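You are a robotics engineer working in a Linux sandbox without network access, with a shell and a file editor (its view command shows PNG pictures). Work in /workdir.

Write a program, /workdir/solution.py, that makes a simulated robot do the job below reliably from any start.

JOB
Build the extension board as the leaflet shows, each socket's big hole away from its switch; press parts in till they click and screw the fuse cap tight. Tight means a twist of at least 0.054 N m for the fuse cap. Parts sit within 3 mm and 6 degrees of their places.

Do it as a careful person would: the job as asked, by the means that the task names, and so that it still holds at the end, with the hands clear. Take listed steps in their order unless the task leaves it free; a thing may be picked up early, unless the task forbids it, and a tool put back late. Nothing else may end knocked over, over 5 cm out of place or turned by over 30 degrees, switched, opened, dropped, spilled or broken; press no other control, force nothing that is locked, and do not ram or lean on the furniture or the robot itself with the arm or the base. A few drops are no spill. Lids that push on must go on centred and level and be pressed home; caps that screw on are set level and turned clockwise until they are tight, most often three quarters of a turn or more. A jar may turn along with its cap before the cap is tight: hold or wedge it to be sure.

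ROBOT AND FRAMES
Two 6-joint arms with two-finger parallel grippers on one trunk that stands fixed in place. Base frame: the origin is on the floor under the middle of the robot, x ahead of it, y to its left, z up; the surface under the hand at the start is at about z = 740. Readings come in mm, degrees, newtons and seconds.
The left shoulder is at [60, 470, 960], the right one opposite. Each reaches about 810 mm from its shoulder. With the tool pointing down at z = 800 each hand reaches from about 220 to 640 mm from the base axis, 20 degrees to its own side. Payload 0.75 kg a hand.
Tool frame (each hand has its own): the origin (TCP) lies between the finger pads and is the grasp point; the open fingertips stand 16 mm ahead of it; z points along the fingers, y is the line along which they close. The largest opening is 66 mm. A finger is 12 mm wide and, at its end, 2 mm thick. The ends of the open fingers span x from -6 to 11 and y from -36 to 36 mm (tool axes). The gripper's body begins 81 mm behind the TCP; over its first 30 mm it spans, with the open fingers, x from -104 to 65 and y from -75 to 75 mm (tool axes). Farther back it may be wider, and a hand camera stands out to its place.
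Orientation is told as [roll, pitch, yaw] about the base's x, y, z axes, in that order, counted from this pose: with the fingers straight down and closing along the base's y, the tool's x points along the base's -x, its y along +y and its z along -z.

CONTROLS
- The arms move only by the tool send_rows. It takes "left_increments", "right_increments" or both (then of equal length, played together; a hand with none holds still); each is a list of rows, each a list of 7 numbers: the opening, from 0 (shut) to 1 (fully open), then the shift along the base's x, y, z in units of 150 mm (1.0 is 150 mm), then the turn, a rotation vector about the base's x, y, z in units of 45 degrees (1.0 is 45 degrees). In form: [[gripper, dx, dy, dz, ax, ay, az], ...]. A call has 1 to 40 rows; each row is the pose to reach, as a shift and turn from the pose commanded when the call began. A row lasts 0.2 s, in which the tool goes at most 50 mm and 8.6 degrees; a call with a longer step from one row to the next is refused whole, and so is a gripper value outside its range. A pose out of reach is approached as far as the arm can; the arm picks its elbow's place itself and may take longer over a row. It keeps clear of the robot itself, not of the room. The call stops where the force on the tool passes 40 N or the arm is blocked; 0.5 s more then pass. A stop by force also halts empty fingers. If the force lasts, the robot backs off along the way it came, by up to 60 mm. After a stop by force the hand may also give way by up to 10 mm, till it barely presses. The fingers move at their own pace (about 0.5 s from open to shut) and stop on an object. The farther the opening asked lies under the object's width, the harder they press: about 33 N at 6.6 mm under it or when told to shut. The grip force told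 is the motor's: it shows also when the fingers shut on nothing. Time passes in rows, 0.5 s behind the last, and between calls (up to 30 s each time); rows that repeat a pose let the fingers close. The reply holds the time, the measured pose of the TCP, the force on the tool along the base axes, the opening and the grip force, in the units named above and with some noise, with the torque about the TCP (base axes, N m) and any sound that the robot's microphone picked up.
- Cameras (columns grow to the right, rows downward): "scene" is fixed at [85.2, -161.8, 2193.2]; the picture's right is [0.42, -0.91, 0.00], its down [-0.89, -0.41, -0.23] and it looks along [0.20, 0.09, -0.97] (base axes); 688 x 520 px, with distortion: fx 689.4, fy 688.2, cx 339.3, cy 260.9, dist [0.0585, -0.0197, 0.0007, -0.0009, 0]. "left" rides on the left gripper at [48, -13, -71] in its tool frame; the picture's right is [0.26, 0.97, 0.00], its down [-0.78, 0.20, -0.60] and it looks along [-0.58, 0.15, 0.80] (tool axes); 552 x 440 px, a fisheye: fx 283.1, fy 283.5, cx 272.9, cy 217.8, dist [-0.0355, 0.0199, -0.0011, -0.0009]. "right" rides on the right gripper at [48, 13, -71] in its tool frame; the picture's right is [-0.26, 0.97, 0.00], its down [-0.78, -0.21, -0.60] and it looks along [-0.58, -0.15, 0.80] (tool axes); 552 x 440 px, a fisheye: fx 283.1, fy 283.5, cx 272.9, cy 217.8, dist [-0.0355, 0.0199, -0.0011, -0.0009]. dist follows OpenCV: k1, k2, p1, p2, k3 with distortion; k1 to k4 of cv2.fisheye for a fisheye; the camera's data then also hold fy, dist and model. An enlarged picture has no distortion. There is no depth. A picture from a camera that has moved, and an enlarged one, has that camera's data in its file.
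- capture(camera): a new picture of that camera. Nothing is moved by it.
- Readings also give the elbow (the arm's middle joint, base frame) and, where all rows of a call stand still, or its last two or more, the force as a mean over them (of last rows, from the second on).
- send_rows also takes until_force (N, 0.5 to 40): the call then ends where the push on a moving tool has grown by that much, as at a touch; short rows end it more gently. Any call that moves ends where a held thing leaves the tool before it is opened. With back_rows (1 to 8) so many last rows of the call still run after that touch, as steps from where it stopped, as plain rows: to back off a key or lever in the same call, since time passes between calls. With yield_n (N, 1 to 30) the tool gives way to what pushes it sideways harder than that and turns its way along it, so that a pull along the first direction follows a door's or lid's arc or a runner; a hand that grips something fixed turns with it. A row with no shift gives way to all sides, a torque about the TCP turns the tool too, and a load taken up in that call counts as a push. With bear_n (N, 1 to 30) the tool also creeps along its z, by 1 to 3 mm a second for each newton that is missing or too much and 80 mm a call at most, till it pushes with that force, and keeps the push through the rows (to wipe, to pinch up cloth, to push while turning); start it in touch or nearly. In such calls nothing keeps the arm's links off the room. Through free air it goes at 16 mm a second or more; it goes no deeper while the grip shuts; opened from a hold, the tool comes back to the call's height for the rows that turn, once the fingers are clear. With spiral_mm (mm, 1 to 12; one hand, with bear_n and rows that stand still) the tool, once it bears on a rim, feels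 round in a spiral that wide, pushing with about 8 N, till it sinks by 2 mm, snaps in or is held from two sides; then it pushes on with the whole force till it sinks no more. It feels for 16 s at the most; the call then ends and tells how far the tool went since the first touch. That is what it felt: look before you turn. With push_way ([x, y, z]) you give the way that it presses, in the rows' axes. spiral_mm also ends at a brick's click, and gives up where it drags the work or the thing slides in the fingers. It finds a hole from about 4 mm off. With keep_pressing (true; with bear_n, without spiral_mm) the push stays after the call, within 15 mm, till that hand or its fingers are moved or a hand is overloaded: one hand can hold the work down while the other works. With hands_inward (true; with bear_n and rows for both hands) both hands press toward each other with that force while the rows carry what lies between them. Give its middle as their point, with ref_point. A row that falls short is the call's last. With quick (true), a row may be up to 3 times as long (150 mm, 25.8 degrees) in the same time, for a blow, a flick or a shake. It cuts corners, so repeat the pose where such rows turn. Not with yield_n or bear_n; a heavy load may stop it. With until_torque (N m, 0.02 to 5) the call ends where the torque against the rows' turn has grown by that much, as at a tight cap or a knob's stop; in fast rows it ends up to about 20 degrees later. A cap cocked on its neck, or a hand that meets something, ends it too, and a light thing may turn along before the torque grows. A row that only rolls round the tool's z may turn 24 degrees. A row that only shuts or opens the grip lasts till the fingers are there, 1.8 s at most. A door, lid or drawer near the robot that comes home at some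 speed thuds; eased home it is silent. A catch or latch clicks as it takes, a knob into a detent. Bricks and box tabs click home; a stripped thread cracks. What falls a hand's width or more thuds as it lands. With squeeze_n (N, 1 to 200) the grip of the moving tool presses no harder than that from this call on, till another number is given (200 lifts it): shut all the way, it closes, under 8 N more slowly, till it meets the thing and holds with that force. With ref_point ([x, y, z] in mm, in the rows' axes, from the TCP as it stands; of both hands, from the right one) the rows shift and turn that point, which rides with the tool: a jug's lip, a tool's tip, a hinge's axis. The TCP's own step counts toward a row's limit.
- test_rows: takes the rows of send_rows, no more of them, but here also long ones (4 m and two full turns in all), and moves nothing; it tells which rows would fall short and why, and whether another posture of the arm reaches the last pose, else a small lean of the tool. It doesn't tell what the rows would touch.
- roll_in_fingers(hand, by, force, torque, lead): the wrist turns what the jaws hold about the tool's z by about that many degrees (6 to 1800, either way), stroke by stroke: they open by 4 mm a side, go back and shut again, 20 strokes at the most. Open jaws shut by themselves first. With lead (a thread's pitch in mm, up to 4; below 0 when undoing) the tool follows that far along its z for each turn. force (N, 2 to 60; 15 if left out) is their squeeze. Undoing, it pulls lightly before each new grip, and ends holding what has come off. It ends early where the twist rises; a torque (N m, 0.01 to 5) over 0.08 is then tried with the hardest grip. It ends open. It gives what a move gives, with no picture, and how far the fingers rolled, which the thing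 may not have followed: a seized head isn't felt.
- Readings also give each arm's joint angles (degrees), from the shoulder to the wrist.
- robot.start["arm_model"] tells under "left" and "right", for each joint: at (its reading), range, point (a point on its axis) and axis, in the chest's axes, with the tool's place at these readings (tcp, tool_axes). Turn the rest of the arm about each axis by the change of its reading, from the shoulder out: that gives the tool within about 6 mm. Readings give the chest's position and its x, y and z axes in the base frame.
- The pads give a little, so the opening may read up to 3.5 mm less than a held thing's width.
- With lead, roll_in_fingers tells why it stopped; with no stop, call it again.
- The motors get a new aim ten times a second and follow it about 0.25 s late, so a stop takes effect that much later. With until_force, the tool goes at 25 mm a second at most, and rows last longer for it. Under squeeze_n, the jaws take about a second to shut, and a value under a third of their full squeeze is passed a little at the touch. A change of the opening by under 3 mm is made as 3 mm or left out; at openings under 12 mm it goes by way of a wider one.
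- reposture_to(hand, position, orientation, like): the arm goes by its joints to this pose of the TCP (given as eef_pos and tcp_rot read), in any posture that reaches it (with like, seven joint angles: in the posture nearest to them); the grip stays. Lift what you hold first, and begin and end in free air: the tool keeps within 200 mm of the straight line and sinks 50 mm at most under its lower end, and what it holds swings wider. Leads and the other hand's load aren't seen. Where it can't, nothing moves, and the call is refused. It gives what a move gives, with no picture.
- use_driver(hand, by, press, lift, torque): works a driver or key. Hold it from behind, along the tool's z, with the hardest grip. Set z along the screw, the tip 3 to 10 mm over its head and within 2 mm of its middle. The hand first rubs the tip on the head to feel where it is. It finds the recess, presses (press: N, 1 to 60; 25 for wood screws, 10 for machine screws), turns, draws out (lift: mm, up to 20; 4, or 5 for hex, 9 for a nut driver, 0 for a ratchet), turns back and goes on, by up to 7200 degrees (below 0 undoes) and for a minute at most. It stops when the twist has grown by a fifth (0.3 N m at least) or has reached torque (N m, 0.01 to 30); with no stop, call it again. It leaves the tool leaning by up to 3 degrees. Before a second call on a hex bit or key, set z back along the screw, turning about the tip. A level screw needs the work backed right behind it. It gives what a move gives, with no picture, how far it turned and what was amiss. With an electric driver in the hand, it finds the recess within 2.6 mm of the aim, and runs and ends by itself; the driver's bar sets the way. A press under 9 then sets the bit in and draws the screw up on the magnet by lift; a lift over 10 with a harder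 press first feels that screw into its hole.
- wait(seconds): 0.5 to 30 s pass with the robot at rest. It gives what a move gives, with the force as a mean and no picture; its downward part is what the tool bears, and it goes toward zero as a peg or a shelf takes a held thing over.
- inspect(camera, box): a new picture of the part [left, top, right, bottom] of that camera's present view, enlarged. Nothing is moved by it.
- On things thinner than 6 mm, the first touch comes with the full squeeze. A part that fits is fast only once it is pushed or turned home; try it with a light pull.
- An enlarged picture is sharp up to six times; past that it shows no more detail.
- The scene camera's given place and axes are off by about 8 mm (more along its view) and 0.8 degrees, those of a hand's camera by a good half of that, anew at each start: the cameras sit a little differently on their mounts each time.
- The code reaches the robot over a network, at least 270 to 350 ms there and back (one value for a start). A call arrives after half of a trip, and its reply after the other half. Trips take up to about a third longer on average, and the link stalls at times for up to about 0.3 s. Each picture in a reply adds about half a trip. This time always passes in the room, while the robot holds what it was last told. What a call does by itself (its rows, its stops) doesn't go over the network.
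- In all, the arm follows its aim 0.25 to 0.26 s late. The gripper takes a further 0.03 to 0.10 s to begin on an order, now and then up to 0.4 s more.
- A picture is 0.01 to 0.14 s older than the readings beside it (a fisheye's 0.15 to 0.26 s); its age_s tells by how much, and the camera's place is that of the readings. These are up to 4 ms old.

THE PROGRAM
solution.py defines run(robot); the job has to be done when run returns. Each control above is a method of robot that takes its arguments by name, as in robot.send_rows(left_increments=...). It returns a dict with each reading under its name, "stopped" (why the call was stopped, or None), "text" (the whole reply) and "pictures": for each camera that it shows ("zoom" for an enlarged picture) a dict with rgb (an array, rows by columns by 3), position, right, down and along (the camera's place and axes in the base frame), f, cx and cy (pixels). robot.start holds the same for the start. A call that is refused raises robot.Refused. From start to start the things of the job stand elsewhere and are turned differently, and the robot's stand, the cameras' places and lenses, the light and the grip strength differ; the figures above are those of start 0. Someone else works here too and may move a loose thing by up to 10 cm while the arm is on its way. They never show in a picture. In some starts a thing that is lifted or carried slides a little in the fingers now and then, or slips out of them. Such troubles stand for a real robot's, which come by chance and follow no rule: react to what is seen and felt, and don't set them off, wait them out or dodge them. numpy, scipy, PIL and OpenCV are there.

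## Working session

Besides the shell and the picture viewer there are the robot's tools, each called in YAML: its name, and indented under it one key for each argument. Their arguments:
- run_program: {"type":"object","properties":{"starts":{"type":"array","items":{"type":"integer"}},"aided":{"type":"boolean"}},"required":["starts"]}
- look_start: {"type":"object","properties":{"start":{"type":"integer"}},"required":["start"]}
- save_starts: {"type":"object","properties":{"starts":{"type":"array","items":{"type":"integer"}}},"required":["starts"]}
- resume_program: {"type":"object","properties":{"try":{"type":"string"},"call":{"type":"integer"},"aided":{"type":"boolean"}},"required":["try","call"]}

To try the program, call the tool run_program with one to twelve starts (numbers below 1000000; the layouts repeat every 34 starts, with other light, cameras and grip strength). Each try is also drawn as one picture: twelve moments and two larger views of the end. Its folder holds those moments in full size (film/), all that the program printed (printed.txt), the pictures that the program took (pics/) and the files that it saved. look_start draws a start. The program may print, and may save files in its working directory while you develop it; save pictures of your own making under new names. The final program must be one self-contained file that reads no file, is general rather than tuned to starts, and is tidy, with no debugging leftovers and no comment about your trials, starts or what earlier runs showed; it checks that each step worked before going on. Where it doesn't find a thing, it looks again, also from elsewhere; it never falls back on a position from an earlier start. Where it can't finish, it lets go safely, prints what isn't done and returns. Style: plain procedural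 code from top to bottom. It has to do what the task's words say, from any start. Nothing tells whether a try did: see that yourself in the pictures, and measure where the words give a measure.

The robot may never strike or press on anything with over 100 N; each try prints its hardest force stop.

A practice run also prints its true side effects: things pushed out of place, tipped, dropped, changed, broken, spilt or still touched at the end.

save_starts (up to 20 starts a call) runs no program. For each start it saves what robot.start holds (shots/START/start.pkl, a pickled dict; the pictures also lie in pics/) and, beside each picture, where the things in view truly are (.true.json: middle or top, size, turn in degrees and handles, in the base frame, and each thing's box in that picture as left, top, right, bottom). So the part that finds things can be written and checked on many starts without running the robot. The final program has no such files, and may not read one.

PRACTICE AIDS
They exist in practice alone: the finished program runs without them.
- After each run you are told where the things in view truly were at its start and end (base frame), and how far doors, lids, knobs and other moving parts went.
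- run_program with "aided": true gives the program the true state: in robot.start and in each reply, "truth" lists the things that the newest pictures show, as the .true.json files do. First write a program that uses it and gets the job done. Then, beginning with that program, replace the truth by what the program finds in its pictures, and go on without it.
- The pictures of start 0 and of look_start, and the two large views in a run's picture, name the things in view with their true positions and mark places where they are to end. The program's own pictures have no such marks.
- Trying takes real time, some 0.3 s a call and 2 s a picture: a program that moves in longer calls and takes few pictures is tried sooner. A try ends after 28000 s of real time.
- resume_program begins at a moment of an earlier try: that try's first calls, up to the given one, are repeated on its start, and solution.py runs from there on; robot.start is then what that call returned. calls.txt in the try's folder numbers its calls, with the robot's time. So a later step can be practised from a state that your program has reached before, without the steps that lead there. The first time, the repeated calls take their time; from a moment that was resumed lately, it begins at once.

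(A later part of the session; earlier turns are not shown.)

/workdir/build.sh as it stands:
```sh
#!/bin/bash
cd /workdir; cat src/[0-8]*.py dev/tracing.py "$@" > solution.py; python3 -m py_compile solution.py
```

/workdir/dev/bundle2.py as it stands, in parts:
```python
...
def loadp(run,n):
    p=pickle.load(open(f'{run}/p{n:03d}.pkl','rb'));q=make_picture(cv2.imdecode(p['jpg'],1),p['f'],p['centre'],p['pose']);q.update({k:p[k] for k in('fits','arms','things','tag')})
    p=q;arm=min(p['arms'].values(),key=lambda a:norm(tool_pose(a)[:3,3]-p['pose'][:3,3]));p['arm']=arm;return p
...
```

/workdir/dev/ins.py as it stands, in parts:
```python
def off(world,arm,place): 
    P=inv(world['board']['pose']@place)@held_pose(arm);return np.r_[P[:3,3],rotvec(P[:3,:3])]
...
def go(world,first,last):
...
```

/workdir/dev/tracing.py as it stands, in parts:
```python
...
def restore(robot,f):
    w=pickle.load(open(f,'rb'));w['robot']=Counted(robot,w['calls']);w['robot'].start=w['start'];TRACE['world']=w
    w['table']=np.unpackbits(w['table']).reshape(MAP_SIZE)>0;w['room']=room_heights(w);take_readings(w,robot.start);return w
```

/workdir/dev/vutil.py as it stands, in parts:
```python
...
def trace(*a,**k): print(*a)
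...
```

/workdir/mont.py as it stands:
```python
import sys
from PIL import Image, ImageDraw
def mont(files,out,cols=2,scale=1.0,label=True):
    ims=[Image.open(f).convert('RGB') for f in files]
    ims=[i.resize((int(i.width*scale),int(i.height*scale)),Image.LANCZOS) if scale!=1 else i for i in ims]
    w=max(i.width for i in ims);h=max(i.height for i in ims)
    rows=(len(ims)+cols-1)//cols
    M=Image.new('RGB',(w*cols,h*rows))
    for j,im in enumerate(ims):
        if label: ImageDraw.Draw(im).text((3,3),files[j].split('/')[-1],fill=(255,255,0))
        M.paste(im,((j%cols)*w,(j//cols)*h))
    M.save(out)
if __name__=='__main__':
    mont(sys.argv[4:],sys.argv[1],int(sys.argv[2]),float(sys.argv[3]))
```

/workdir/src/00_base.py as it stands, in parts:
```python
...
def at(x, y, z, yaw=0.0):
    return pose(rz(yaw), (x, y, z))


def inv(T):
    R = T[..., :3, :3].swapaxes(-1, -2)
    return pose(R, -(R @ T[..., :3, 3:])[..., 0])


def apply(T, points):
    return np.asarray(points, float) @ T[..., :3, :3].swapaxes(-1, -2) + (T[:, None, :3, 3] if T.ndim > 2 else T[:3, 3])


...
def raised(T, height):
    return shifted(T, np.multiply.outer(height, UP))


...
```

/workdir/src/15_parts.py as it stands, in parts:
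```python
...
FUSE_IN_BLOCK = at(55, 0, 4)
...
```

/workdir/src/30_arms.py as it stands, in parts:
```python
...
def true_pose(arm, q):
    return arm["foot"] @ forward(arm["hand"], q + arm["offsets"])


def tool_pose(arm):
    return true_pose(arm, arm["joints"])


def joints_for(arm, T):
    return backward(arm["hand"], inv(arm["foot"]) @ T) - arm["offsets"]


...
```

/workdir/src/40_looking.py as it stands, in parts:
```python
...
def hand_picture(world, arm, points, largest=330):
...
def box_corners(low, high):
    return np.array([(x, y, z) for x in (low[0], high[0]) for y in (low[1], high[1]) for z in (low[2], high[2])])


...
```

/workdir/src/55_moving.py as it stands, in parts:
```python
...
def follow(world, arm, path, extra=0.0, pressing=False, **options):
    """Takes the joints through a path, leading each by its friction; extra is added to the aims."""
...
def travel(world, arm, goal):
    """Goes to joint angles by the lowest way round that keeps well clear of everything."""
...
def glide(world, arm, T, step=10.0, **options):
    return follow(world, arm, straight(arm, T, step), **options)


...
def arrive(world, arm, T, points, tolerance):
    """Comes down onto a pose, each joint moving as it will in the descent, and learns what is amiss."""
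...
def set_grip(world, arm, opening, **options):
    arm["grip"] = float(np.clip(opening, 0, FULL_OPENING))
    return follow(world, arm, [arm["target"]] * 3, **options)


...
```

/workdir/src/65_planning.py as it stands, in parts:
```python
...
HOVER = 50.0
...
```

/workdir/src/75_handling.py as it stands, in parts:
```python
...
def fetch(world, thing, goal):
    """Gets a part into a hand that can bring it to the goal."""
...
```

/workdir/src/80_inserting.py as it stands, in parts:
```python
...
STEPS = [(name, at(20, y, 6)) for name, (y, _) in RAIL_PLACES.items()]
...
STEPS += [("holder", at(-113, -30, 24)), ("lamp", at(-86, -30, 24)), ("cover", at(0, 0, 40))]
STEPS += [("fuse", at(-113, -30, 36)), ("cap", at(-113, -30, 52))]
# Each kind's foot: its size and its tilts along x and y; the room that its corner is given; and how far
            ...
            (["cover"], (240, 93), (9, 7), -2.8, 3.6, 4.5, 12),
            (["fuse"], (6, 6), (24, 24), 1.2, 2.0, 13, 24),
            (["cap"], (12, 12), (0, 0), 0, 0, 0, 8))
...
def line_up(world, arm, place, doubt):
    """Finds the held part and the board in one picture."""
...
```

resume_program:
  try: "035_start0"
  call: 846

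```text
start 0: the program ran to its end; ended at 1953 s after 98 calls; force stops 0; side effects: none; picture: runs/039_start0/film.png
truly, at the start (base frame, mm): board shell middle [438.0, 24.0, 757.0], turned -91.0 degrees; earth rail middle [377.0, 322.0, 748.0], turned -67.0 degrees; neutral rail middle [305.0, 364.0, 748.0], turned 87.0 degrees; live rail middle [247.0, 272.0, 748.0], turned 89.0 degrees; surge guard middle [242.0, -253.0, 748.0], turned 26.0 degrees; grid frame middle [564.0, 444.0, 746.0], turned -69.0 degrees; socket module middle [594.0, 174.0, 754.0], turned 115.0 degrees; switch module middle [458.0, -195.0, 751.0], turned 3.0 degrees; socket module middle [311.0, 103.0, 754.0], turned -75.0 degrees; switch module middle [285.0, -402.0, 751.0], turned 12.0 degrees; socket module middle [333.0, 35.0, 754.0], turned 176.0 degrees; switch module middle [342.0, -306.0, 751.0], turned 134.0 degrees; socket module middle [325.0, -158.0, 754.0], turned 103.0 degrees; switch module middle [387.0, -382.0, 751.0], turned -23.0 degrees; charging module middle [303.0, -91.0, 751.0], turned -168.0 degrees; pilot lamp middle [556.0, 267.0, 747.0], turned 33.0 degrees
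truly, at the end (base frame, mm): board shell middle [409.0, 43.0, 757.0], turned -84.0 degrees; neutral rail middle [411.0, 23.0, 754.0], turned -84.0 degrees; live rail middle [384.0, 20.0, 754.0], turned -84.0 degrees; grid frame middle [409.0, 43.0, 775.0], turned -84.0 degrees; socket module middle [427.0, 101.0, 778.0], turned -83.0 degrees; switch module middle [458.0, -195.0, 751.0], turned 3.0 degrees; socket module middle [432.0, 49.0, 778.0], turned -84.0 degrees; switch module middle [285.0, -402.0, 751.0], turned 12.0 degrees; socket module middle [444.0, -54.0, 779.0], turned -84.0 degrees; switch module middle [373.0, 95.0, 778.0], turned -83.0 degrees; socket module middle [438.0, -2.0, 778.0], turned -83.0 degrees; switch module middle [387.0, -382.0, 751.0], turned -23.0 degrees; charging module middle [422.0, 151.0, 778.0], turned 95.0 degrees; pilot lamp middle [370.0, 125.0, 779.0], turned 86.0 degrees; fuse holder middle [367.0, 152.0, 782.0], turned 44.0 degrees; cover plate middle [639.0, -248.0, 745.0], turned 176.0 degrees
t at 46 N
fingers rolled: 350.0
strokes: 4
stopped: the grip shut on nothing
[935] rolled [  3.42   5.15 -10.99   2.56   2.25 -69.73] [-44.71  28.92 100.36  -5.44  46.5  106.26] 
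[936] rolled [0.  0.9 3.4] #29
[937] ROBOT roll_in_fingers fingers rolled: 0.0 | strokes: 0 | stopped: the jaws are shut, and hold nothing
time_s: 1935.6
left_eef_pos: [366.5, 149.2, 805.0]
left_tcp_rot: [4.9, -3.2, -144.9]
left_wrist_force: [2.2, -1.8, 4.7]
left_mean force: [1.8, -0.34, 4.53]
left_moment: [-0.18, 0.08, 0.32]
left_opening: 36.1
left_gripper_force: 17.8
left_joint angles: [44.5, 28.8, 0.0, 100.5, 5.5, 46.5, -104.0]
left_elbow: [199.9, 332.1, 1194.1]
right_eef_pos: [30.9, -237.7, 1010.1]
right_tcp_rot: [-0.3, 0.2, 97.2]
right_wrist_force: [0.5, 0.7, -0.1]
right_mean force: [0.05, 0.01, 0.04]
right_moment: [0.01, -0.02, -0.02]
right_opening: 32.3
right_gripper_force: 0.1
right_joint angles: [97.3, -22.8, 0.0, 122.3, -0.3, 80.6, 0.1]
right_elbow: [68.0, -531.1, 1259.9]
chest position: [0.0, 0.0, 960.0]
chest axes: [[1.0, 0.0, 0.0001], [0.0, 1.0, 0.0], [-0.0001, 0.0, 1.0]]
stops so far: 1, the hardest at 46 N
fingers rolled: 0.0
strokes: 0
stopped: the jaws are shut, and hold nothing
[937] rolled [  1.56   5.55 -11.09   2.36   2.16 -67.14] [-44.5   28.83 100.56  -5.55  46.5  103.94] 
[938] rolled [ 2.2 -1.8  4.7] #30
[939] ROBOT roll_in_fingers fingers rolled: 17.0 | strokes: 2 | stopped: the twist at the wrist rose to the torque asked for
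time_s: 1947.5
left_eef_pos: [365.5, 151.7, 804.3]
left_tcp_rot: [5.2, -1.3, -165.3]
left_wrist_force: [1.4, -0.8, -0.4]
left_mean force: [1.31, -1.29, -0.61]
left_moment: [0.03, 0.06, -0.01]
left_opening: 30.8
left_gripper_force: 0.0
left_joint angles: [44.4, 28.8, 0.0, 100.9, 5.2, 46.6, -124.2]
left_elbow: [199.9, 332.1, 1194.1]
right_eef_pos: [30.9, -237.7, 1010.1]
right_tcp_rot: [-0.3, 0.2, 97.2]
right_wrist_force: [-0.3, 0.3, -0.6]
right_mean force: [-0.26, 0.3, -0.03]
right_moment: [0.03, 0.0, 0.0]
right_opening: 32.3
right_gripper_force: 0.2
right_joint angles: [97.3, -22.8, 0.0, 122.3, -0.3, 80.6, 0.1]
right_elbow: [68.0, -531.1, 1259.9]
chest position: [0.1, 0.0, 960.0]
chest axes: [[1.0, 0.0, 0.0], [0.0, 1.0, 0.0], [0.0, 0.0, 1.0]]
stops so far: 1, the hardest at 46 N
fingers rolled: 17.0
strokes: 2
stopped: the twist at the wrist rose to the torque asked for
[939] rolled [  0.05   4.79 -11.65   2.6    2.9  -87.6 ] [-44.47  28.75 100.82  -5.19  46.73 124.21] 
[940] rolled [ 1.4 -0.8 -0.4] #31
[944] end [ 0.9 -0.9 -3.7] #32
```

```bash
cd /workdir/runs/039_start0 && grep -v -E '^(left_|right_|chest|time_s|stops so|fingers rolled|strokes|stopped)' printed.txt | cut -c1-200; python3 /workdir/mont.py /workdir/v/m.png 4 0.55 o0{17,18,22,24,25,28,29,32}.jpg
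```

```text
===== 17 fuse
[846] plan fuse right True 6.5 6 [374.31 140.18 789.36] tilts [35, 35] 
[850] look block [(0.93), (0.77)] [ 1.61 -4.26 -0.06 -0.14 -0.29 -0.77] #1
[851] look fuse [(0.73)] [ 0.38  0.18  0.2   0.15  0.   -0.22] #2
[853] at grasp [-0.29  0.16  0.59 -0.14  0.3  -0.2 ] [-3.7 -4.   1.9] 
[854] shut 4.9 6 [ 0.46  0.88  0.62 -0.08 -0.01  0.05] [-2.7 -2.1  3.3] 
[857] in hand fuse [(0.95), (0.53)] [-0.72  0.42 -0.42  0.36  0.02  0.28] #3
[857] board 0.82 [-0.7  -1.08 -0.44 -0.52 -0.09 -0.18] #4
CHECKPOINT above17 857
[857] corners [94.33  9.56 14.45 51.96 53.44 55.14 10.03 25.91] [-20.   8.   2. -11. -11. -11.   5.   2.] [21. 18. 16. 15. 17. 16. 16. 21.] [26. 28. 36. 53. 56. 60. 60. 41.] 
[859] in hand fuse [(0.93), (0.85)] [-1.12  0.41 -0.3   0.45 -0.05 -0.04] #5
[859] board 0.85 [-0.3   0.76 -0.16  0.02 -0.06  0.12] #6
[861] above [0.71 0.71] [ -0.51  -0.31  -2.05 -17.3   16.88  -0.06] 
[863] dipped [ -1.12  -1.15   1.99 -17.28  17.02   0.04] [-2.5 -3.6  3.1] 
[864] stage [ -1.02  -1.48   2.9  -17.16  17.38  -0.11] [ 4.   9.1 -1.9] 
[865] stage [ 1.02  0.06  7.2  -0.15  0.04  0.46] [-4.4 -8.  -0.2] 
[866] stage [ 0.06 -0.3  11.84 -0.16 -0.06  0.46] [-0.9 -3.6  3.3] 
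[868] in hand fuse [(0.47), (0.61)] [ 0.93  0.54  0.62  0.62 -2.34 -0.14] #7
[868] board 0.81 [ 0.06 -0.61 -0.24  0.05 -0.08  0.03] #8
[868] in? 9.9 [ 0.93 -0.14  9.8  -0.01  2.14  0.4 ] 
[869] corners [60.95 10.47 27.32 51.57 53.21 54.56 18.06 17.57] [-10.  11.  -2. -11. -11. -11.   3.   4.] [23. 19. 18. 18. 18. 18. 18. 20.] [33. 31. 40. 55. 58. 61. 64. 45.] 
[871] in hand fuse [(0.91), (0.84)] [-1.59  0.72 -0.03  0.38 -0.3   0.02] #9
[871] board 0.87 [-0.88 -0.06  0.28  0.11  0.02  0.16] #10
[872] above [0.71 0.71] [ -1.49  -0.22  -1.78 -17.16  17.22  -0.  ] 
[875] dipped [ -2.62  -1.31  -0.68 -17.39  17.52   0.19] [-5.  -9.2  6.8] 
[876] stage [ -2.7   -1.32  -0.35 -17.28  17.71   0.04] [2.  5.  0.6] 
[877] stage [ 0.38 -0.63  7.56 -0.53  0.09  0.84] [-4.4 -8.1  2.1] 
[878] stage [ 0.12 -1.58 16.   -0.22 -0.21  0.75] [-1.9 -5.3  1.4] 
[880] in hand fuse [(0.13)] [ 0.38  0.09  2.01  0.46 -3.92  0.03] #11
[880] board 0.84 [-0.41 -0.71 -0.29 -0.12 -0.03  0.12] #12
[880] in? 7.8 [-0.15 -0.91  7.75 -0.29 -0.11  0.63] 
[881] corners [87.02 13.5  13.41 51.94 53.46 55.15  8.53 26.97] [-17.   8.   3. -11. -11. -11.   6.   1.] [20. 19. 18. 17. 17. 16. 16. 21.] [26. 27. 36. 53. 57. 62. 60. 41.] 
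[883] in hand fuse [(0.86), (0.82)] [-1.02  0.26 -0.17  0.49 -0.36  0.88] #13
[883] board 0.9 [-1.1  -0.63 -0.37 -0.16  0.06  0.2 ] #14
[887] above [-0. -1.] [-1.   -0.67  0.05 23.83 -0.31 -0.08] 
[889] dipped [-0.57  0.08  3.06 23.91 -0.28 -0.02] [-1.  -3.6  3. ] 
[890] stage [-0.2   0.02  3.13 23.89 -0.04 -0.41] [-2.5 -9.3  4.1] 
[891] stage [ 0.54  1.68  4.3  -0.38  0.13 -0.36] [-2.3 -5.1  0.4] 
[892] stage [ 0.62  1.05 11.43 -0.35  0.11  0.03] [1.8 1.8 2.1] 
[894] in hand fuse [(0.45), (0.63)] [1.35 0.79 0.26 0.2  1.67 0.95] #15
[894] board 0.85 [-0.61 -0.39  0.1   0.15 -0.12  0.25] #16
[894] in? 10.3 [ 0.8  -0.46 10.16 -0.66 -2.11 -0.11] 
[894] TRIES fuse 3 3 
[897] check 0.74 [ 0.15  0.01  4.18 -0.14  0.64 -0.06] #17
CHECKPOINT done17 897
[897] plan cap right False 4.0 22.3 [270.44  -9.92 740.  ] tilts [0, 0] 
[899] look cap [(0.86)] [-5.27 -5.   -0.3  -0.7  -0.03 -8.14] #18
[902] at grasp [-2.29  0.47 -1.44 -0.41  0.35 -0.02] [-1.2  0.7  1.7] 
[903] shut 20.5 22.3 [-1.6   1.09 -1.59 -0.25  0.02 -0.12] [ 0.6 -0.1  4.8] 
[906] in hand cap [(0.85), (0.76)] [-1.3   0.27 -0.71 -0.69  0.23  0.16] #19
[908] put down [-0.54  0.81 -0.1   0.11 -0.07 -0.02] [-1.  -2.6  6.5] 
[910] plan cap left True 0.0 22.3 [370.29 137.57 795.74] tilts [0, 0] 
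[913] look cap [(0.85)] [ 0.9   1.4  -0.6   0.12  0.03 -5.95] #20
[916] at grasp [-0.84  0.74 -0.12  0.11  0.28 -0.22] [ 0.6 -0.2  2.8] 
[917] shut 20.9 22.3 [-0.85  0.84 -0.32  0.11  0.28 -0.22] [-0.9  2.7  3.5] 
[920] in hand cap [(0.45), (0.39)] [ 2.34  1.    0.79  0.12 -0.75  0.24] #21
[920] board 0.76 [0.41 0.68 0.27 0.17 0.1  0.2 ] #22
[922] in hand cap [(0.62), (0.52)] [2.25 1.26 0.53 1.19 2.03 0.  ] #23
[922] board 0.75 [-0.12 -0.15 -0.06 -0.    0.01 -0.02] #24
[925] above [-0.47 -0.05 12.2  -0.25 -0.08  0.08] [-0.7 -0.7  1.9] 
[926] above [-0.7 -0.7  1.9] #25
CHECKPOINT cap 926
[927] down 8 [-0.59 -0.6   8.09 -0.37 -0.1   0.12] [-0.2  0.5  1.1] 
[928] down 6 [-0.07 -0.25  7.28 -0.27 -0.21  0.12] [ 0.4 -0.2  6.4] 
[929] down 4 [ 0.6   0.17  7.04 -0.17 -0.4   0.11] [ 0.  -0.2 10.5] 
[930] down 2 [ 1.29  0.65  7.01  0.03 -0.6   0.11] [-0.3  1.8 13.2] 
[931] down 0 [ 1.38  1.    6.98  0.03 -0.7   0.1 ] [-2.2  3.8 15.4] 
[933] in hand cap [(0.48), (0.32)] [1.62 1.79 0.93 0.11 0.29 0.33] #26
[933] board 0.7 [ 0.11 -0.21 -0.41 -0.02  0.18  0.02] #27
[933] seen [ 1.76 -0.83  7.13  0.23 -0.71  0.07] 
[934] down [-2.2  3.8 15.4] #28
[935] ROBOT roll_in_fingers fingers rolled: 350.0 | strokes: 4 | stopped: the grip shut on nothing
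[935] rolled [  3.42   5.15 -10.99   2.56   2.25 -69.73] [-44.71  28.92 100.36  -5.44  46.5  106.26] 
[936] rolled [0.  0.9 3.4] #29
[937] ROBOT roll_in_fingers fingers rolled: 0.0 | strokes: 0 | stopped: the jaws are shut, and hold nothing
[937] rolled [  1.56   5.55 -11.09   2.36   2.16 -67.14] [-44.5   28.83 100.56  -5.55  46.5  103.94] 
[938] rolled [ 2.2 -1.8  4.7] #30
[939] ROBOT roll_in_fingers fingers rolled: 17.0 | strokes: 2 | stopped: the twist at the wrist rose to the torque asked for
[939] rolled [  0.05   4.79 -11.65   2.6    2.9  -87.6 ] [-44.47  28.75 100.82  -5.19  46.73 124.21] 
[940] rolled [ 1.4 -0.8 -0.4] #31
[944] end [ 0.9 -0.9 -3.7] #32
```

View /workdir/v/m.png

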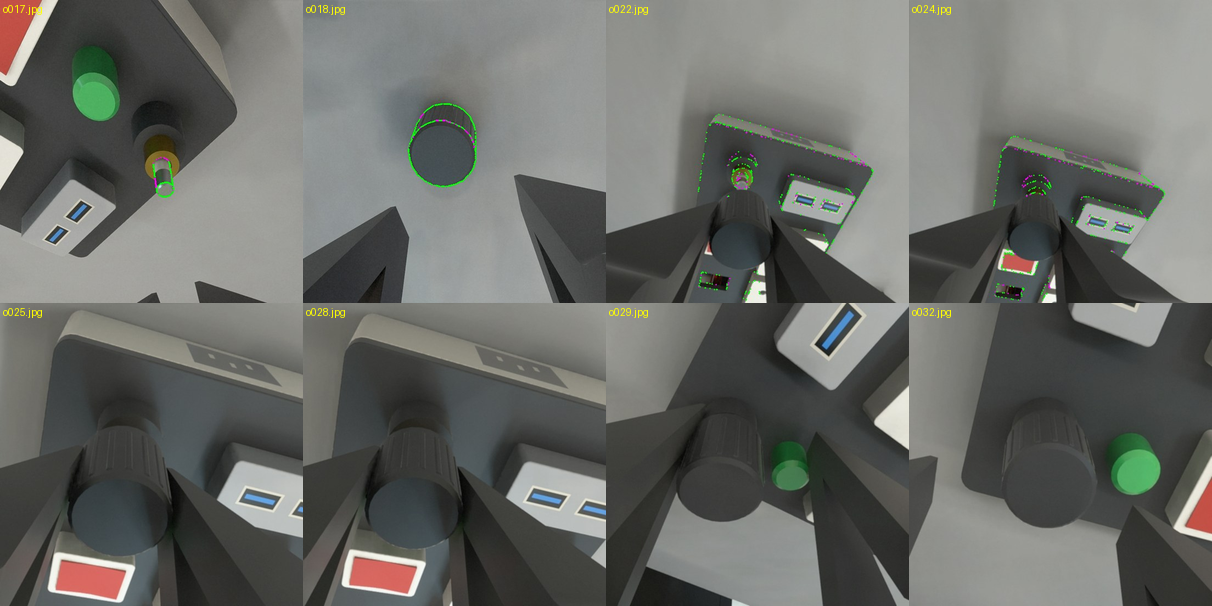

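```bash
cd /workdir/runs/039_start0 && grep -A26 -m1 'ROBOT roll' printed.txt | grep -v right_ | cut -c1-250; tail -22 calls.txt | cut -c1-260; ls film; ls
```

```text
[935] ROBOT roll_in_fingers fingers rolled: 350.0 | strokes: 4 | stopped: the grip shut on nothing
time_s: 1932.2
left_eef_pos: [366.2, 147.5, 805.1]
left_tcp_rot: [5.1, -2.9, -147.5]
left_wrist_force: [0.0, 0.9, 3.4]
left_mean force: [1.22, -0.65, 4.31]
left_moment: [-0.29, -0.14, 0.26]
left_opening: 38.8
left_gripper_force: 17.3
left_joint angles: [44.7, 28.9, 0.0, 100.4, 5.4, 46.5, -106.3]
left_elbow: [200.1, 331.1, 1194.0]
chest position: [0.0, 0.0, 960.0]
chest axes: [[1.0, 0.0, 0.0001], [0.0, 1.0, 0.0], [-0.0001, 0.0, 1.0]]
stops so far: 1, the hardest at 46 N
fingers rolled: 350.0
strokes: 4
stopped: the grip shut on nothing
[935] rolled [  3.42   5.15 -10.99   2.56   2.25 -69.73] [-44.71  28.92 100.36  -5.44  46.5  106.26] 
923 1845.8 s send_rows
924 1848.4 s send_rows
925 1851.0 s send_rows
926 1851.2 s inspect
927 1853.0 s send_rows
928 1854.6 s send_rows
929 1856.0 s send_rows
930 1857.3 s send_rows
931 1858.7 s send_rows
932 1859.0 s inspect
933 1859.4 s inspect
934 1860.6 s inspect
935 1932.2 s roll_in_fingers
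936 1932.4 s inspect
937 1935.6 s roll_in_fingers
938 1935.9 s inspect
939 1947.5 s roll_in_fingers
940 1947.8 s inspect
941 1949.0 s reposture_to
942 1950.4 s send_rows
943 1952.8 s send_rows
944 1953.1 s inspect
00_1690s.png
01_1690s.png
02_1780s.png
03_1780s.png
04_1780s.png
05_1780s.png
06_1932s.png
07_1932s.png
08_1932s.png
09_1932s.png
10_1953s.png
11_1953s.png
calls.txt
ck_above17.pkl
ck_cap.pkl
ck_done17.pkl
film
film.png
o001.jpg
o002.jpg
o003.jpg
o004.jpg
o005.jpg
o006.jpg
o007.jpg
o008.jpg
o009.jpg
o010.jpg
o011.jpg
o012.jpg
o013.jpg
o014.jpg
o015.jpg
o016.jpg
o017.jpg
o018.jpg
o019.jpg
o020.jpg
o021.jpg
o022.jpg
o023.jpg
o024.jpg
o025.jpg
o026.jpg
o027.jpg
o028.jpg
o029.jpg
o030.jpg
o031.jpg
o032.jpg
p001.pkl
p002.pkl
p003.pkl
p004.pkl
p005.pkl
p006.pkl
p007.pkl
p008.pkl
p009.pkl
p010.pkl
p011.pkl
p012.pkl
p013.pkl
p014.pkl
p015.pkl
p016.pkl
p017.pkl
p018.pkl
p019.pkl
p020.pkl
p021.pkl
p022.pkl
p023.pkl
p024.pkl
p025.pkl
p026.pkl
p027.pkl
p028.pkl
p029.pkl
p030.pkl
p031.pkl
p032.pkl
pics
printed.txt
solution.py
```

```bash
cd /workdir && python3 - <<'E'
p='src/80_inserting.py';s=open(p).read()
s=s.replace('("fuse", at(-113, -30, 36))','("fuse", at(-113, -30, 40))').replace('1.2, 2.0, 13, 24)','1.2, 2.2, 13, 20)')
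open(p,'w').write(s)
E
cat > dev/e30.py <<'E'
def snap(world,arm,name):
    P=world['board']['pose']@at(-113,-30,60)
    trace(name,arm['force'],picture=hand_picture(world,arm,apply(P,box_corners((-25,-25,-15),(25,25,25)))))
def run(robot):
    world=restore(robot,'/workdir/runs/035_start0/ck_done15.pkl')
    block=[t for t in world['things'] if t['kind']=='block'][0]
    block['pose']=block['pose']@at(0,0,0,180)
    world['things'].append({"kind":"fuse","in block":True,"pose":block['pose']@FUSE_IN_BLOCK,"state":"loose"})
    world['repeat']=1
    go(world,17,18)
    cap=[t for t in world['things'] if t['kind']=='cap'][0];place=STEPS[18][1]
    move=fetch(world,cap,world['board']['pose']@raised(place,4));arm=move['arm']
    place=raised(inv(world['board']['pose'])@move['to'],-4)
    travel(world,arm,joints_for(arm,raised(move['to']@move['grasp'],HOVER)))
    line_up(world,arm,place,4)
    tool=lambda h: world['board']['pose']@raised(place,h)@inv(arm['in hand'])
    glide(world,arm,tool(24));line_up(world,arm,place,2)
    arrive(world,arm,tool(12),np.array([arm['in hand'][:3,3]]),.8);trace('above',off(world,arm,place),arm['force'],arm['joints'])
    glide(world,arm,tool(5),2);trace('down',off(world,arm,place),arm['force'])
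    q=arm['target'].copy()
    def roll(a,n,**k):
        q[5]=a;r=follow(world,arm,np.linspace(arm['target'],q,n+1)[1:].tolist()+[q.copy()]*2,**k)
        trace('roll',round(a),'lag %.2f'%(arm['aim'][5]-arm['joints'][5]),r[arm['hand']+'_moment'],off(world,arm,place)[:3],arm['force'],round(arm['opening'],1))
    for stroke in range(3):
        set_grip(world,arm,0,squeeze_n=10)
        while q[5]<120: roll(q[5]+30,5)
        snap(world,arm,'turned')
        glide(world,arm,tool_pose(arm),2);q=arm['target'].copy()
        set_grip(world,arm,31)
        roll(-130,30)
        line_up(world,arm,place,2)
    arm['held']=None
    glide(world,arm,raised(tool_pose(arm),50));snap(world,arm,'end')
E
./build.sh dev/ins.py dev/e30.py
```

```text
(no output)
```

resume_program:
  try: "035_start0"
  call: 846

```text
start 0: the program crashed; ended at 1804 s after 53 calls; force stops 0; side effects: xb cap is still touched; picture: runs/040_start0/film.png
truly, at the start (base frame, mm): board shell middle [438.0, 24.0, 757.0], turned -91.0 degrees; earth rail middle [377.0, 322.0, 748.0], turned -67.0 degrees; neutral rail middle [305.0, 364.0, 748.0], turned 87.0 degrees; live rail middle [247.0, 272.0, 748.0], turned 89.0 degrees; surge guard middle [242.0, -253.0, 748.0], turned 26.0 degrees; grid frame middle [564.0, 444.0, 746.0], turned -69.0 degrees; socket module middle [594.0, 174.0, 754.0], turned 115.0 degrees; switch module middle [458.0, -195.0, 751.0], turned 3.0 degrees; socket module middle [311.0, 103.0, 754.0], turned -75.0 degrees; switch module middle [285.0, -402.0, 751.0], turned 12.0 degrees; socket module middle [333.0, 35.0, 754.0], turned 176.0 degrees; switch module middle [342.0, -306.0, 751.0], turned 134.0 degrees; socket module middle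 [325.0, -158.0, 754.0], turned 103.0 degrees; switch module middle [387.0, -382.0, 751.0], turned -23.0 degrees; charging module middle [303.0, -91.0, 751.0], turned -168.0 degrees; pilot lamp middle [556.0, 267.0, 747.0], turned 33.0 degrees
truly, at the end (base frame, mm): board shell middle [411.0, 45.0, 757.0], turned -85.0 degrees; neutral rail middle [413.0, 25.0, 754.0], turned -85.0 degrees; live rail middle [386.0, 23.0, 754.0], turned -85.0 degrees; grid frame middle [411.0, 45.0, 775.0], turned -85.0 degrees; socket module middle [430.0, 103.0, 778.0], turned -85.0 degrees; switch module middle [458.0, -195.0, 751.0], turned 3.0 degrees; socket module middle [434.0, 51.0, 778.0], turned -85.0 degrees; switch module middle [285.0, -402.0, 751.0], turned 12.0 degrees; socket module middle [443.0, -52.0, 779.0], turned -85.0 degrees; switch module middle [376.0, 98.0, 778.0], turned -84.0 degrees; socket module middle [439.0, 0.0, 778.0], turned -84.0 degrees; switch module middle [387.0, -382.0, 751.0], turned -23.0 degrees; charging module middle [425.0, 153.0, 778.0], turned 94.0 degrees; pilot lamp middle [373.0, 128.0, 779.0], turned 4.0 degrees; fuse holder middle [371.0, 155.0, 782.0], turned 43.0 degrees; cover plate middle [639.0, -248.0, 745.0], turned 176.0 degrees
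ped [ -1.42  -1.65   2.63 -17.04  16.86  -0.01] [-2.  -4.9  3.1] 
[864] stage [ -1.69  -1.14   2.55 -16.86  17.27   0.39] [ 3.5  7.  -1.5] 
[865] stage [ 0.79  0.1   6.61  0.33 -0.1   0.26] [-4.4 -7.7  0. ] 
[866] stage [ 0.69 -0.25 14.43  0.33 -0.5   0.36] [-4.1 -8.9  2.1] 
[868] in hand fuse [] None #7
[868] board 0.83 [ 0.33 -0.27 -0.03  0.   -0.01  0.02] #8
[868] in? 4.9 [ 0.95 -0.01  4.9   0.32 -0.51  0.34] 
[868] TRIES fuse 1 1 
[871] check 0.81 [ 0.33 -0.04  0.32  0.01  1.04 -0.03] #9
CHECKPOINT done17 871
[871] plan cap right False 4.0 22.3 [270.44  -9.92 740.  ] tilts [0, 0] 
[873] look cap [(0.85)] [-4.95 -5.13 -0.02 -0.47 -0.07  1.62] #10
[875] at grasp [-0.07  0.64 -0.04 -0.09 -0.01  0.08] [-0.8 -0.4  1.7] 
[876] shut 20.9 22.3 [-0.07  0.74 -0.14 -0.09 -0.01  0.08] [-2.3 -1.2  3.8] 
[879] in hand cap [(0.82), (0.73)] [-0.87  0.27 -0.68 -0.79  0.08  0.12] #11
[881] put down [-0.63  1.38 -0.06  0.29 -0.17  0.42] [-0.7 -0.9  6.6] 
[883] plan cap left True 0.0 22.3 [373.82 139.56 795.93] tilts [0, 0] 
[886] look cap [(0.81)] [ 1.39  2.12 -0.5   0.23  0.18 -3.94] #12
[889] at grasp [-0.64  0.34  0.75 -0.2   0.07 -0.34] [-0.7  0.5  1.6] 
[890] shut 20.1 22.3 [-0.64  0.24  0.55 -0.2   0.07 -0.34] [-1.6  2.5  3.4] 
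[893] in hand cap [(0.44), (0.35)] [ 0.14  1.4   0.13 -0.17  0.12 -0.07] #13
[893] board 0.78 [0.35 0.4  0.4  0.23 0.13 0.14] #14
[895] in hand cap [(0.63), (0.6)] [1.66 0.87 0.52 1.76 1.76 0.01] #15
[895] board 0.72 [-0.08 -0.04 -0.46  0.04  0.02 -0.06] #16
[897] above [-0.89 -0.02 11.65 -0.1  -0.09  0.09] [0.  0.4 2.6] [-44.31  25.66 100.46  -5.29  49.34  37.62] 
[898] down [ 0.04  0.08  7.22 -0.12 -0.21  0.14] [0.4 1.2 8.7] 
Traceback (most recent call last):
  File "solution.py", line 1920, in run
    while q[5]<120: roll(q[5]+30,5)
                    ~~~~^^^^^^^^^^^
  File "solution.py", line 1916, in roll
    q[5]=a;r=follow(world,arm,np.linspace(arm['target'],q,n+1)[1:].tolist()+[q.copy()]*2,**k)
             ~~~~~~^^^^^^^^^^^^^^^^^^^^^^^^^^^^^^^^^^^^^^^^^^^^^^^^^^^^^^^^^^^^^^^^^^^^^^^^^^
  File "solution.py", line 1121, in follow
    arm["way"] = np.clip(arm["way"] + (q - arm["target"]) / 0.1, -1, 1)
                                       ~~^~~~~~~~~~~~~~~
TypeError: unsupported operand type(s) for -: 'list' and 'list'
```

```bash
cd /workdir/runs/040_start0 && cut -c1-150 printed.txt | head -60
```

```text
===== 17 fuse
[846] plan fuse right True 6.5 6 [374.31 140.18 789.36] tilts [35, 35] 
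[850] look block [(0.95), (0.74)] [ 0.94 -4.21  0.03 -0.24  0.18 -0.94] #1
[851] look fuse [(0.72)] [0.44 0.13 0.31 0.13 0.03 0.02] #2
[853] at grasp [-0.83 -0.02 -1.03 -0.13  0.3   0.01] [-3.8 -3.6  2.5] 
[854] shut 4.9 6 [ 0.38 -0.3  -0.3  -0.2  -0.06 -0.22] [-1.5 -0.9  0.8] 
[857] in hand fuse [(0.91), (0.74)] [-1.54  0.24 -0.84  0.29 -0.01 -0.29] #3
[857] board 0.91 [-0.29 -0.4  -0.7  -0.44 -0.22 -0.23] #4
CHECKPOINT above17 857
[857] corners [104.65   9.6   13.72  51.97  53.47  55.2   10.08  25.93] [-23.   7.   3. -11. -11. -11.   5.   2.] [19. 17. 14. 14. 16. 14. 14. 19.] [2
[859] in hand fuse [(0.96), (0.9)] [-1.63  0.27 -0.38  0.28 -0.24 -0.15] #5
[859] board 0.88 [-0.5  -0.04 -0.21 -0.05  0.01  0.06] #6
[861] above [0.71 0.71] [ -1.57  -0.9   -3.46 -17.02  17.     0.01] 
[863] dipped [ -1.42  -1.65   2.63 -17.04  16.86  -0.01] [-2.  -4.9  3.1] 
[864] stage [ -1.69  -1.14   2.55 -16.86  17.27   0.39] [ 3.5  7.  -1.5] 
[865] stage [ 0.79  0.1   6.61  0.33 -0.1   0.26] [-4.4 -7.7  0. ] 
[866] stage [ 0.69 -0.25 14.43  0.33 -0.5   0.36] [-4.1 -8.9  2.1] 
[868] in hand fuse [] None #7
[868] board 0.83 [ 0.33 -0.27 -0.03  0.   -0.01  0.02] #8
[868] in? 4.9 [ 0.95 -0.01  4.9   0.32 -0.51  0.34] 
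[868] TRIES fuse 1 1 
[871] check 0.81 [ 0.33 -0.04  0.32  0.01  1.04 -0.03] #9
CHECKPOINT done17 871
[871] plan cap right False 4.0 22.3 [270.44  -9.92 740.  ] tilts [0, 0] 
[873] look cap [(0.85)] [-4.95 -5.13 -0.02 -0.47 -0.07  1.62] #10
[875] at grasp [-0.07  0.64 -0.04 -0.09 -0.01  0.08] [-0.8 -0.4  1.7] 
[876] shut 20.9 22.3 [-0.07  0.74 -0.14 -0.09 -0.01  0.08] [-2.3 -1.2  3.8] 
[879] in hand cap [(0.82), (0.73)] [-0.87  0.27 -0.68 -0.79  0.08  0.12] #11
[881] put down [-0.63  1.38 -0.06  0.29 -0.17  0.42] [-0.7 -0.9  6.6] 
[883] plan cap left True 0.0 22.3 [373.82 139.56 795.93] tilts [0, 0] 
[886] look cap [(0.81)] [ 1.39  2.12 -0.5   0.23  0.18 -3.94] #12
[889] at grasp [-0.64  0.34  0.75 -0.2   0.07 -0.34] [-0.7  0.5  1.6] 
[890] shut 20.1 22.3 [-0.64  0.24  0.55 -0.2   0.07 -0.34] [-1.6  2.5  3.4] 
[893] in hand cap [(0.44), (0.35)] [ 0.14  1.4   0.13 -0.17  0.12 -0.07] #13
[893] board 0.78 [0.35 0.4  0.4  0.23 0.13 0.14] #14
[895] in hand cap [(0.63), (0.6)] [1.66 0.87 0.52 1.76 1.76 0.01] #15
[895] board 0.72 [-0.08 -0.04 -0.46  0.04  0.02 -0.06] #16
[897] above [-0.89 -0.02 11.65 -0.1  -0.09  0.09] [0.  0.4 2.6] [-44.31  25.66 100.46  -5.29  49.34  37.62] 
[898] down [ 0.04  0.08  7.22 -0.12 -0.21  0.14] [0.4 1.2 8.7] 
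Traceback (most recent call last):
  File "solution.py", line 1920, in run
    while q[5]<120: roll(q[5]+30,5)
                    ~~~~^^^^^^^^^^^
  File "solution.py", line 1916, in roll
    q[5]=a;r=follow(world,arm,np.linspace(arm['target'],q,n+1)[1:].tolist()+[q.copy()]*2,**k)
             ~~~~~~^^^^^^^^^^^^^^^^^^^^^^^^^^^^^^^^^^^^^^^^^^^^^^^^^^^^^^^^^^^^^^^^^^^^^^^^^^
  File "solution.py", line 1121, in follow
    arm["way"] = np.clip(arm["way"] + (q - arm["target"]) / 0.1, -1, 1)
                                       ~~^~~~~~~~~~~~~~~
TypeError: unsupported operand type(s) for -: 'list' and 'list'
```

```bash
cd /workdir && sed -i "s/np.linspace(arm\['target'\],q,n+1)\[1:\].tolist()+\[q.copy()\]\*2/list(np.linspace(arm['target'],q,n+1)[1:])+[q.copy()]*2/" dev/e30.py && ./build.sh dev/ins.py dev/e30.py
```

```text
(no output)
```

resume_program:
  try: "035_start0"
  call: 846

```text
start 0: the program ran to its end; ended at 1922 s after 98 calls; force stops 0; side effects: none; picture: runs/041_start0/film.png
truly, at the start (base frame, mm): board shell middle [438.0, 24.0, 757.0], turned -91.0 degrees; earth rail middle [377.0, 322.0, 748.0], turned -67.0 degrees; neutral rail middle [305.0, 364.0, 748.0], turned 87.0 degrees; live rail middle [247.0, 272.0, 748.0], turned 89.0 degrees; surge guard middle [242.0, -253.0, 748.0], turned 26.0 degrees; grid frame middle [564.0, 444.0, 746.0], turned -69.0 degrees; socket module middle [594.0, 174.0, 754.0], turned 115.0 degrees; switch module middle [458.0, -195.0, 751.0], turned 3.0 degrees; socket module middle [311.0, 103.0, 754.0], turned -75.0 degrees; switch module middle [285.0, -402.0, 751.0], turned 12.0 degrees; socket module middle [333.0, 35.0, 754.0], turned 176.0 degrees; switch module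 middle [342.0, -306.0, 751.0], turned 134.0 degrees; socket module middle [325.0, -158.0, 754.0], turned 103.0 degrees; switch module middle [387.0, -382.0, 751.0], turned -23.0 degrees; charging module middle [303.0, -91.0, 751.0], turned -168.0 degrees; pilot lamp middle [556.0, 267.0, 747.0], turned 33.0 degrees
truly, at the end (base frame, mm): board shell middle [400.0, 53.0, 757.0], turned -81.0 degrees; neutral rail middle [403.0, 33.0, 754.0], turned -81.0 degrees; live rail middle [376.0, 29.0, 754.0], turned -81.0 degrees; grid frame middle [400.0, 53.0, 775.0], turned -81.0 degrees; socket module middle [415.0, 112.0, 778.0], turned -80.0 degrees; switch module middle [458.0, -195.0, 751.0], turned 3.0 degrees; socket module middle [423.0, 60.0, 778.0], turned -81.0 degrees; switch module middle [285.0, -402.0, 751.0], turned 12.0 degrees; socket module middle [439.0, -43.0, 779.0], turned -81.0 degrees; switch module middle [361.0, 103.0, 778.0], turned -80.0 degrees; socket module middle [431.0, 9.0, 778.0], turned -80.0 degrees; switch module middle [387.0, -382.0, 751.0], turned -23.0 degrees; charging module middle [407.0, 161.0, 778.0], turned 98.0 degrees; pilot lamp middle [356.0, 133.0, 779.0], turned 9.0 degrees; fuse holder middle [352.0, 159.0, 782.0], turned 47.0 degrees; cover plate middle [639.0, -248.0, 745.0], turned 176.0 degrees
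.25, 0.2, 0.04] [1.   1.16 4.38] [0.9 0.1 6. ] 22.0 
[904] roll 133 lag -0.19 [0.16, -0.06, 0.0] [2.04 1.32 4.3 ] [-0.1  1.2  3.3] 22.0 
[905] turned [-0.1  1.2  3.3] #17
[909] roll -130 lag -0.42 [-0.01, -0.05, 0.0] [ 3.19 -7.36  6.2 ] [ 2.3 -1.3 -2.6] 31.2 
[910] in hand cap [(0.59), (0.54)] [ 1.15 -4.61  0.25 -0.59 -1.26  0.09] #18
[910] board 0.86 [-2.58  1.7   0.51  0.02 -0.18  0.69] #19
[912] roll -100 lag 0.19 [0.06, 0.12, 0.02] [ 6.27 -1.11  7.81] [ 1.8 -1.4  0.1] 20.5 
[913] roll -70 lag 0.23 [0.21, 0.23, 0.01] [ 7.21 -3.93  7.95] [ 3.1 -2.8 -0.3] 20.9 
[914] roll -40 lag 0.19 [0.13, -0.01, 0.0] [ 6.71 -6.92  7.93] [ 0.6 -1.5 -0.1] 20.9 
[915] roll -10 lag 0.51 [0.15, 0.11, 0.01] [ 5.01 -9.4   7.48] [ 0.9 -2.5  0.1] 20.5 
[916] roll 20 lag 0.14 [0.05, 0.13, 0.04] [  2.93 -10.43   7.24] [ 2.7 -2.9 -1.4] 20.1 
[917] roll 50 lag 0.21 [-0.02, 0.22, 0.0] [  0.63 -10.34   7.25] [ 2.4 -3.5  0.9] 20.1 
[918] roll 80 lag 0.59 [0.06, 0.28, 0.04] [-1.46 -8.92  7.11] [ 0.6 -2.6  0.1] 20.5 
[919] roll 110 lag 0.09 [0.22, 0.24, 0.01] [-2.63 -5.75  6.8 ] [ 1.1 -0.8 -0.4] 20.9 
[920] roll 140 lag 0.21 [0.12, 0.08, 0.05] [-2.87 -3.27  6.85] [-1.8 -0.4  0.7] 20.9 
[921] turned [-1.8 -0.4  0.7] #20
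[925] roll -130 lag -0.57 [0.07, 0.09, 0.01] [ 2.02 -7.52  8.79] [ 2.6 -2.4 -1.5] 31.2 
[926] in hand cap [(0.72), (0.65)] [ 2.3  -3.71  1.89 -0.21  0.53 -0.05] #21
[926] board 0.86 [-9.58  1.59  0.17 -0.06  0.04  2.03] #22
[928] roll -100 lag 0.38 [-0.06, 0.05, 0.08] [ 6.81 -0.92  7.64] [ 0.9 -1.1  0.3] 20.9 
[929] roll -70 lag 0.48 [0.19, 0.26, 0.0] [ 6.24 -4.52  7.7 ] [ 2.9 -3.5 -1. ] 20.9 
[930] roll -40 lag -0.38 [0.17, -0.05, 0.0] [ 4.92 -6.96  7.71] [ 2.1 -2.4 -0.8] 21.3 
[931] roll -10 lag -0.02 [0.07, 0.12, 0.03] [ 2.33 -8.31  7.59] [ 0.2 -1.6  0.3] 21.3 
[932] roll 20 lag 0.36 [0.05, 0.15, -0.02] [ 0.11 -8.39  7.42] [ 1.3 -2.5  0. ] 20.9 
[933] roll 50 lag 0.42 [0.01, 0.05, 0.01] [-2.09 -7.24  7.42] [ 0.  -1.2  0. ] 20.9 
[934] roll 80 lag 0.26 [-0.08, 0.05, 0.08] [-3.19 -5.2   7.28] [-2.  -0.3  0.6] 20.9 
[935] roll 110 lag 0.39 [0.07, 0.05, 0.03] [-3.08 -2.8   7.32] [-0.6 -0.7 -0.4] 20.9 
[936] roll 140 lag 0.27 [0.16, 0.11, -0.06] [-2.06 -0.31  7.2 ] [ 0.1 -0.1  0.5] 20.9 
[937] turned [ 0.1 -0.1  0.5] #23
[941] roll -130 lag -0.79 [-0.04, -0.1, -0.01] [ 3.09 -6.76  9.39] [ 2.4 -2.5 -1. ] 31.2 
[942] in hand cap [(0.61), (0.62)] [ 1.91 -4.2   5.   -0.07  0.32 -0.08] #24
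[942] board 0.85 [-6.56  1.85 -0.23 -0.09  0.02  1.38] #25
[944] end [-0.4  0.3 -5.2] #26
```

```bash
cd /workdir/runs/041_start0 && grep -A14 'board.*#16' printed.txt | cut -c1-150; python3 /workdir/mont.py /workdir/v/m.png 4 0.55 o0{15,17,18,20,21,23,24,26}.jpg
```

```text
[896] board 0.8 [-0.01 -0.28 -0.6   0.03  0.08 -0.07] #16
[899] above [-0.24 -0.16 12.44  0.05  0.01  0.08] [0.7 0.8 2.1] [-42.67  23.64 103.79 -10.12  44.54  42.73] 
[900] down [-0.03 -0.23  6.56  0.01 -0.03  0.12] [-0.8  0.7  6.9] 
[902] roll 73 lag 0.17 [0.13, 0.05, -0.02] [-0.18  0.93  5.82] [-0.6  1.   5.6] 21.3 
[903] roll 103 lag -0.19 [0.25, 0.2, 0.04] [1.   1.16 4.38] [0.9 0.1 6. ] 22.0 
[904] roll 133 lag -0.19 [0.16, -0.06, 0.0] [2.04 1.32 4.3 ] [-0.1  1.2  3.3] 22.0 
[905] turned [-0.1  1.2  3.3] #17
[909] roll -130 lag -0.42 [-0.01, -0.05, 0.0] [ 3.19 -7.36  6.2 ] [ 2.3 -1.3 -2.6] 31.2 
[910] in hand cap [(0.59), (0.54)] [ 1.15 -4.61  0.25 -0.59 -1.26  0.09] #18
[910] board 0.86 [-2.58  1.7   0.51  0.02 -0.18  0.69] #19
[912] roll -100 lag 0.19 [0.06, 0.12, 0.02] [ 6.27 -1.11  7.81] [ 1.8 -1.4  0.1] 20.5 
[913] roll -70 lag 0.23 [0.21, 0.23, 0.01] [ 7.21 -3.93  7.95] [ 3.1 -2.8 -0.3] 20.9 
[914] roll -40 lag 0.19 [0.13, -0.01, 0.0] [ 6.71 -6.92  7.93] [ 0.6 -1.5 -0.1] 20.9 
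[915] roll -10 lag 0.51 [0.15, 0.11, 0.01] [ 5.01 -9.4   7.48] [ 0.9 -2.5  0.1] 20.5 
[916] roll 20 lag 0.14 [0.05, 0.13, 0.04] [  2.93 -10.43   7.24] [ 2.7 -2.9 -1.4] 20.1 
```

View /workdir/v/m.png

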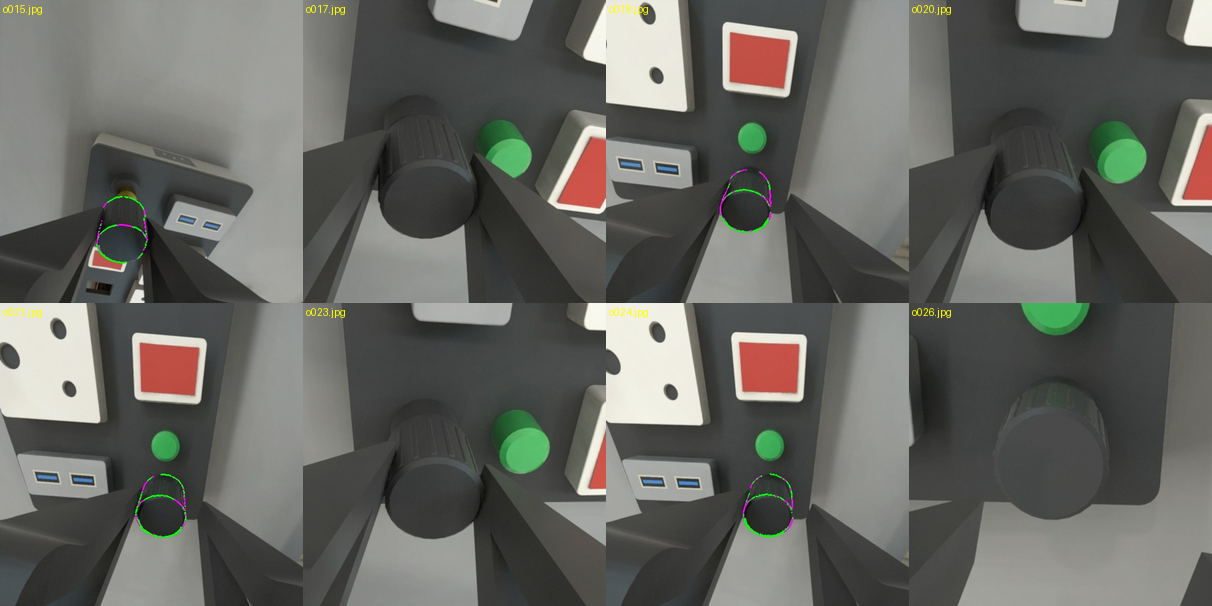

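```bash
cd /workdir && cat > dev/t17.py <<'E'
exec(open('dev/bundle2.py').read())
for n in (16,17,18,20,21,23,24):
    p=loadp('runs/041_start0',n);a=p['arm']
    B=[t for t in p['things'] if t['kind']=='holder'][0]['pose']
    print(n,'q',a['joints'],'q-target',a['joints']-a['target'],'aim-q',a['aim']-a['joints'],'way',a['way'].round(),'\n    tcp',tool_pose(a)[:3,3],'target',true_pose(a,a['target'])[:3,3],'holder',B[:3,3],'bias',a['bias'],'inhand',a['in hand'][:3,3])
E
python3 dev/t17.py
```

```text
16 q [-44.22  24.12  99.6   -6.32  51.61  38.68] q-target [-0.21 -0.34 -0.02  0.14  0.22  0.03] aim-q [ 0.36  0.06 -0.04 -0.31 -0.43  0.07] way [ 1.  1.  1. -1. -1.  1.] 
    tcp [371.82 136.58 842.84] target [372.66 137.51 840.21] holder [374.01 139.92 764.53] bias [0. 0. 0. 0. 0. 0.] inhand [ 3.33  0.61 25.29]
17 q [-42.73  24.32 104.75 -10.48  43.51 133.2 ] q-target [-0.07 -0.24  0.77 -0.19  0.04  0.2 ] aim-q [-0.13  0.33 -0.82 -0.05 -0.2  -0.1 ] way [-1.  1.  1. -1. -1.  1.] 
    tcp [368.85 141.73 820.88] target [372.95 139.15 822.42] holder [373.96 139.66 763.93] bias [-0.05  0.36  0.01 -0.07  0.06 -0.01] inhand [ 3.33  0.61 25.29]
18 q [ -42.72   23.74  105.38  -10.63   43.69 -129.48] q-target [ 0.01 -0.58  0.62 -0.15  0.18  0.52] aim-q [-0.21 -0.8  -0.67 -0.09 -0.24 -0.63] way [-1. -1.  1. -1. -1. -1.] 
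    tcp [366.15 143.84 822.45] target [368.85 141.73 820.88] holder [373.96 139.66 763.93] bias [-0.05  0.36  0.01 -0.07  0.06 -0.01] inhand [ 3.33  0.61 25.29]
20 q [-43.17  23.42 105.75 -10.6   43.76 139.81] q-target [-0.44 -0.9   0.99 -0.12  0.25 -0.19] aim-q [ 0.24 -0.48 -1.04 -0.12 -0.31  0.28] way [-1. -1.  1. -1. -1.  1.] 
    tcp [362.33 142.93 823.17] target [368.85 141.73 820.88] holder [371.46 141.37 764.44] bias [-0.05  0.36  0.01 -0.07  0.06 -0.01] inhand [ 2.3  -4.61 23.76]
21 q [ -43.21   22.84  106.43  -10.95   44.1  -129.41] q-target [-0.04 -0.57  0.68 -0.36  0.34  0.59] aim-q [-0.16 -0.78 -0.73  0.12 -0.07 -0.69] way [-1. -1.  1. -1.  1. -1.] 
    tcp [358.32 145.09 824.42] target [362.33 142.93 823.17] holder [371.46 141.37 764.44] bias [-0.05  0.36  0.01 -0.07  0.06 -0.01] inhand [ 2.3  -4.61 23.76]
23 q [-43.62  22.53 106.75 -10.72  44.35 139.76] q-target [-0.45 -0.88  1.   -0.12  0.59 -0.24] aim-q [ 0.25 -0.47 -1.05 -0.12 -0.32  0.34] way [-1. -1.  1. -1.  1.  1.] 
    tcp [354.82 145.03 825.19] target [362.33 142.93 823.17] holder [361.86 142.92 764.61] bias [-0.05  0.36  0.01 -0.07  0.06 -0.01] inhand [ 3.45 -3.71 25.4 ]
24 q [ -43.71   21.98  107.4   -10.94   44.61 -129.12] q-target [-0.09 -0.56  0.65 -0.21  0.26  0.88] aim-q [-0.11 -0.78 -0.7  -0.03  0.01 -0.98] way [-1. -1.  1. -1.  1. -1.] 
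    tcp [351.12 146.95 826.44] target [354.82 145.03 825.19] holder [361.86 142.92 764.61] bias [-0.05  0.36  0.01 -0.07  0.06 -0.01] inhand [ 3.45 -3.71 25.4 ]
```

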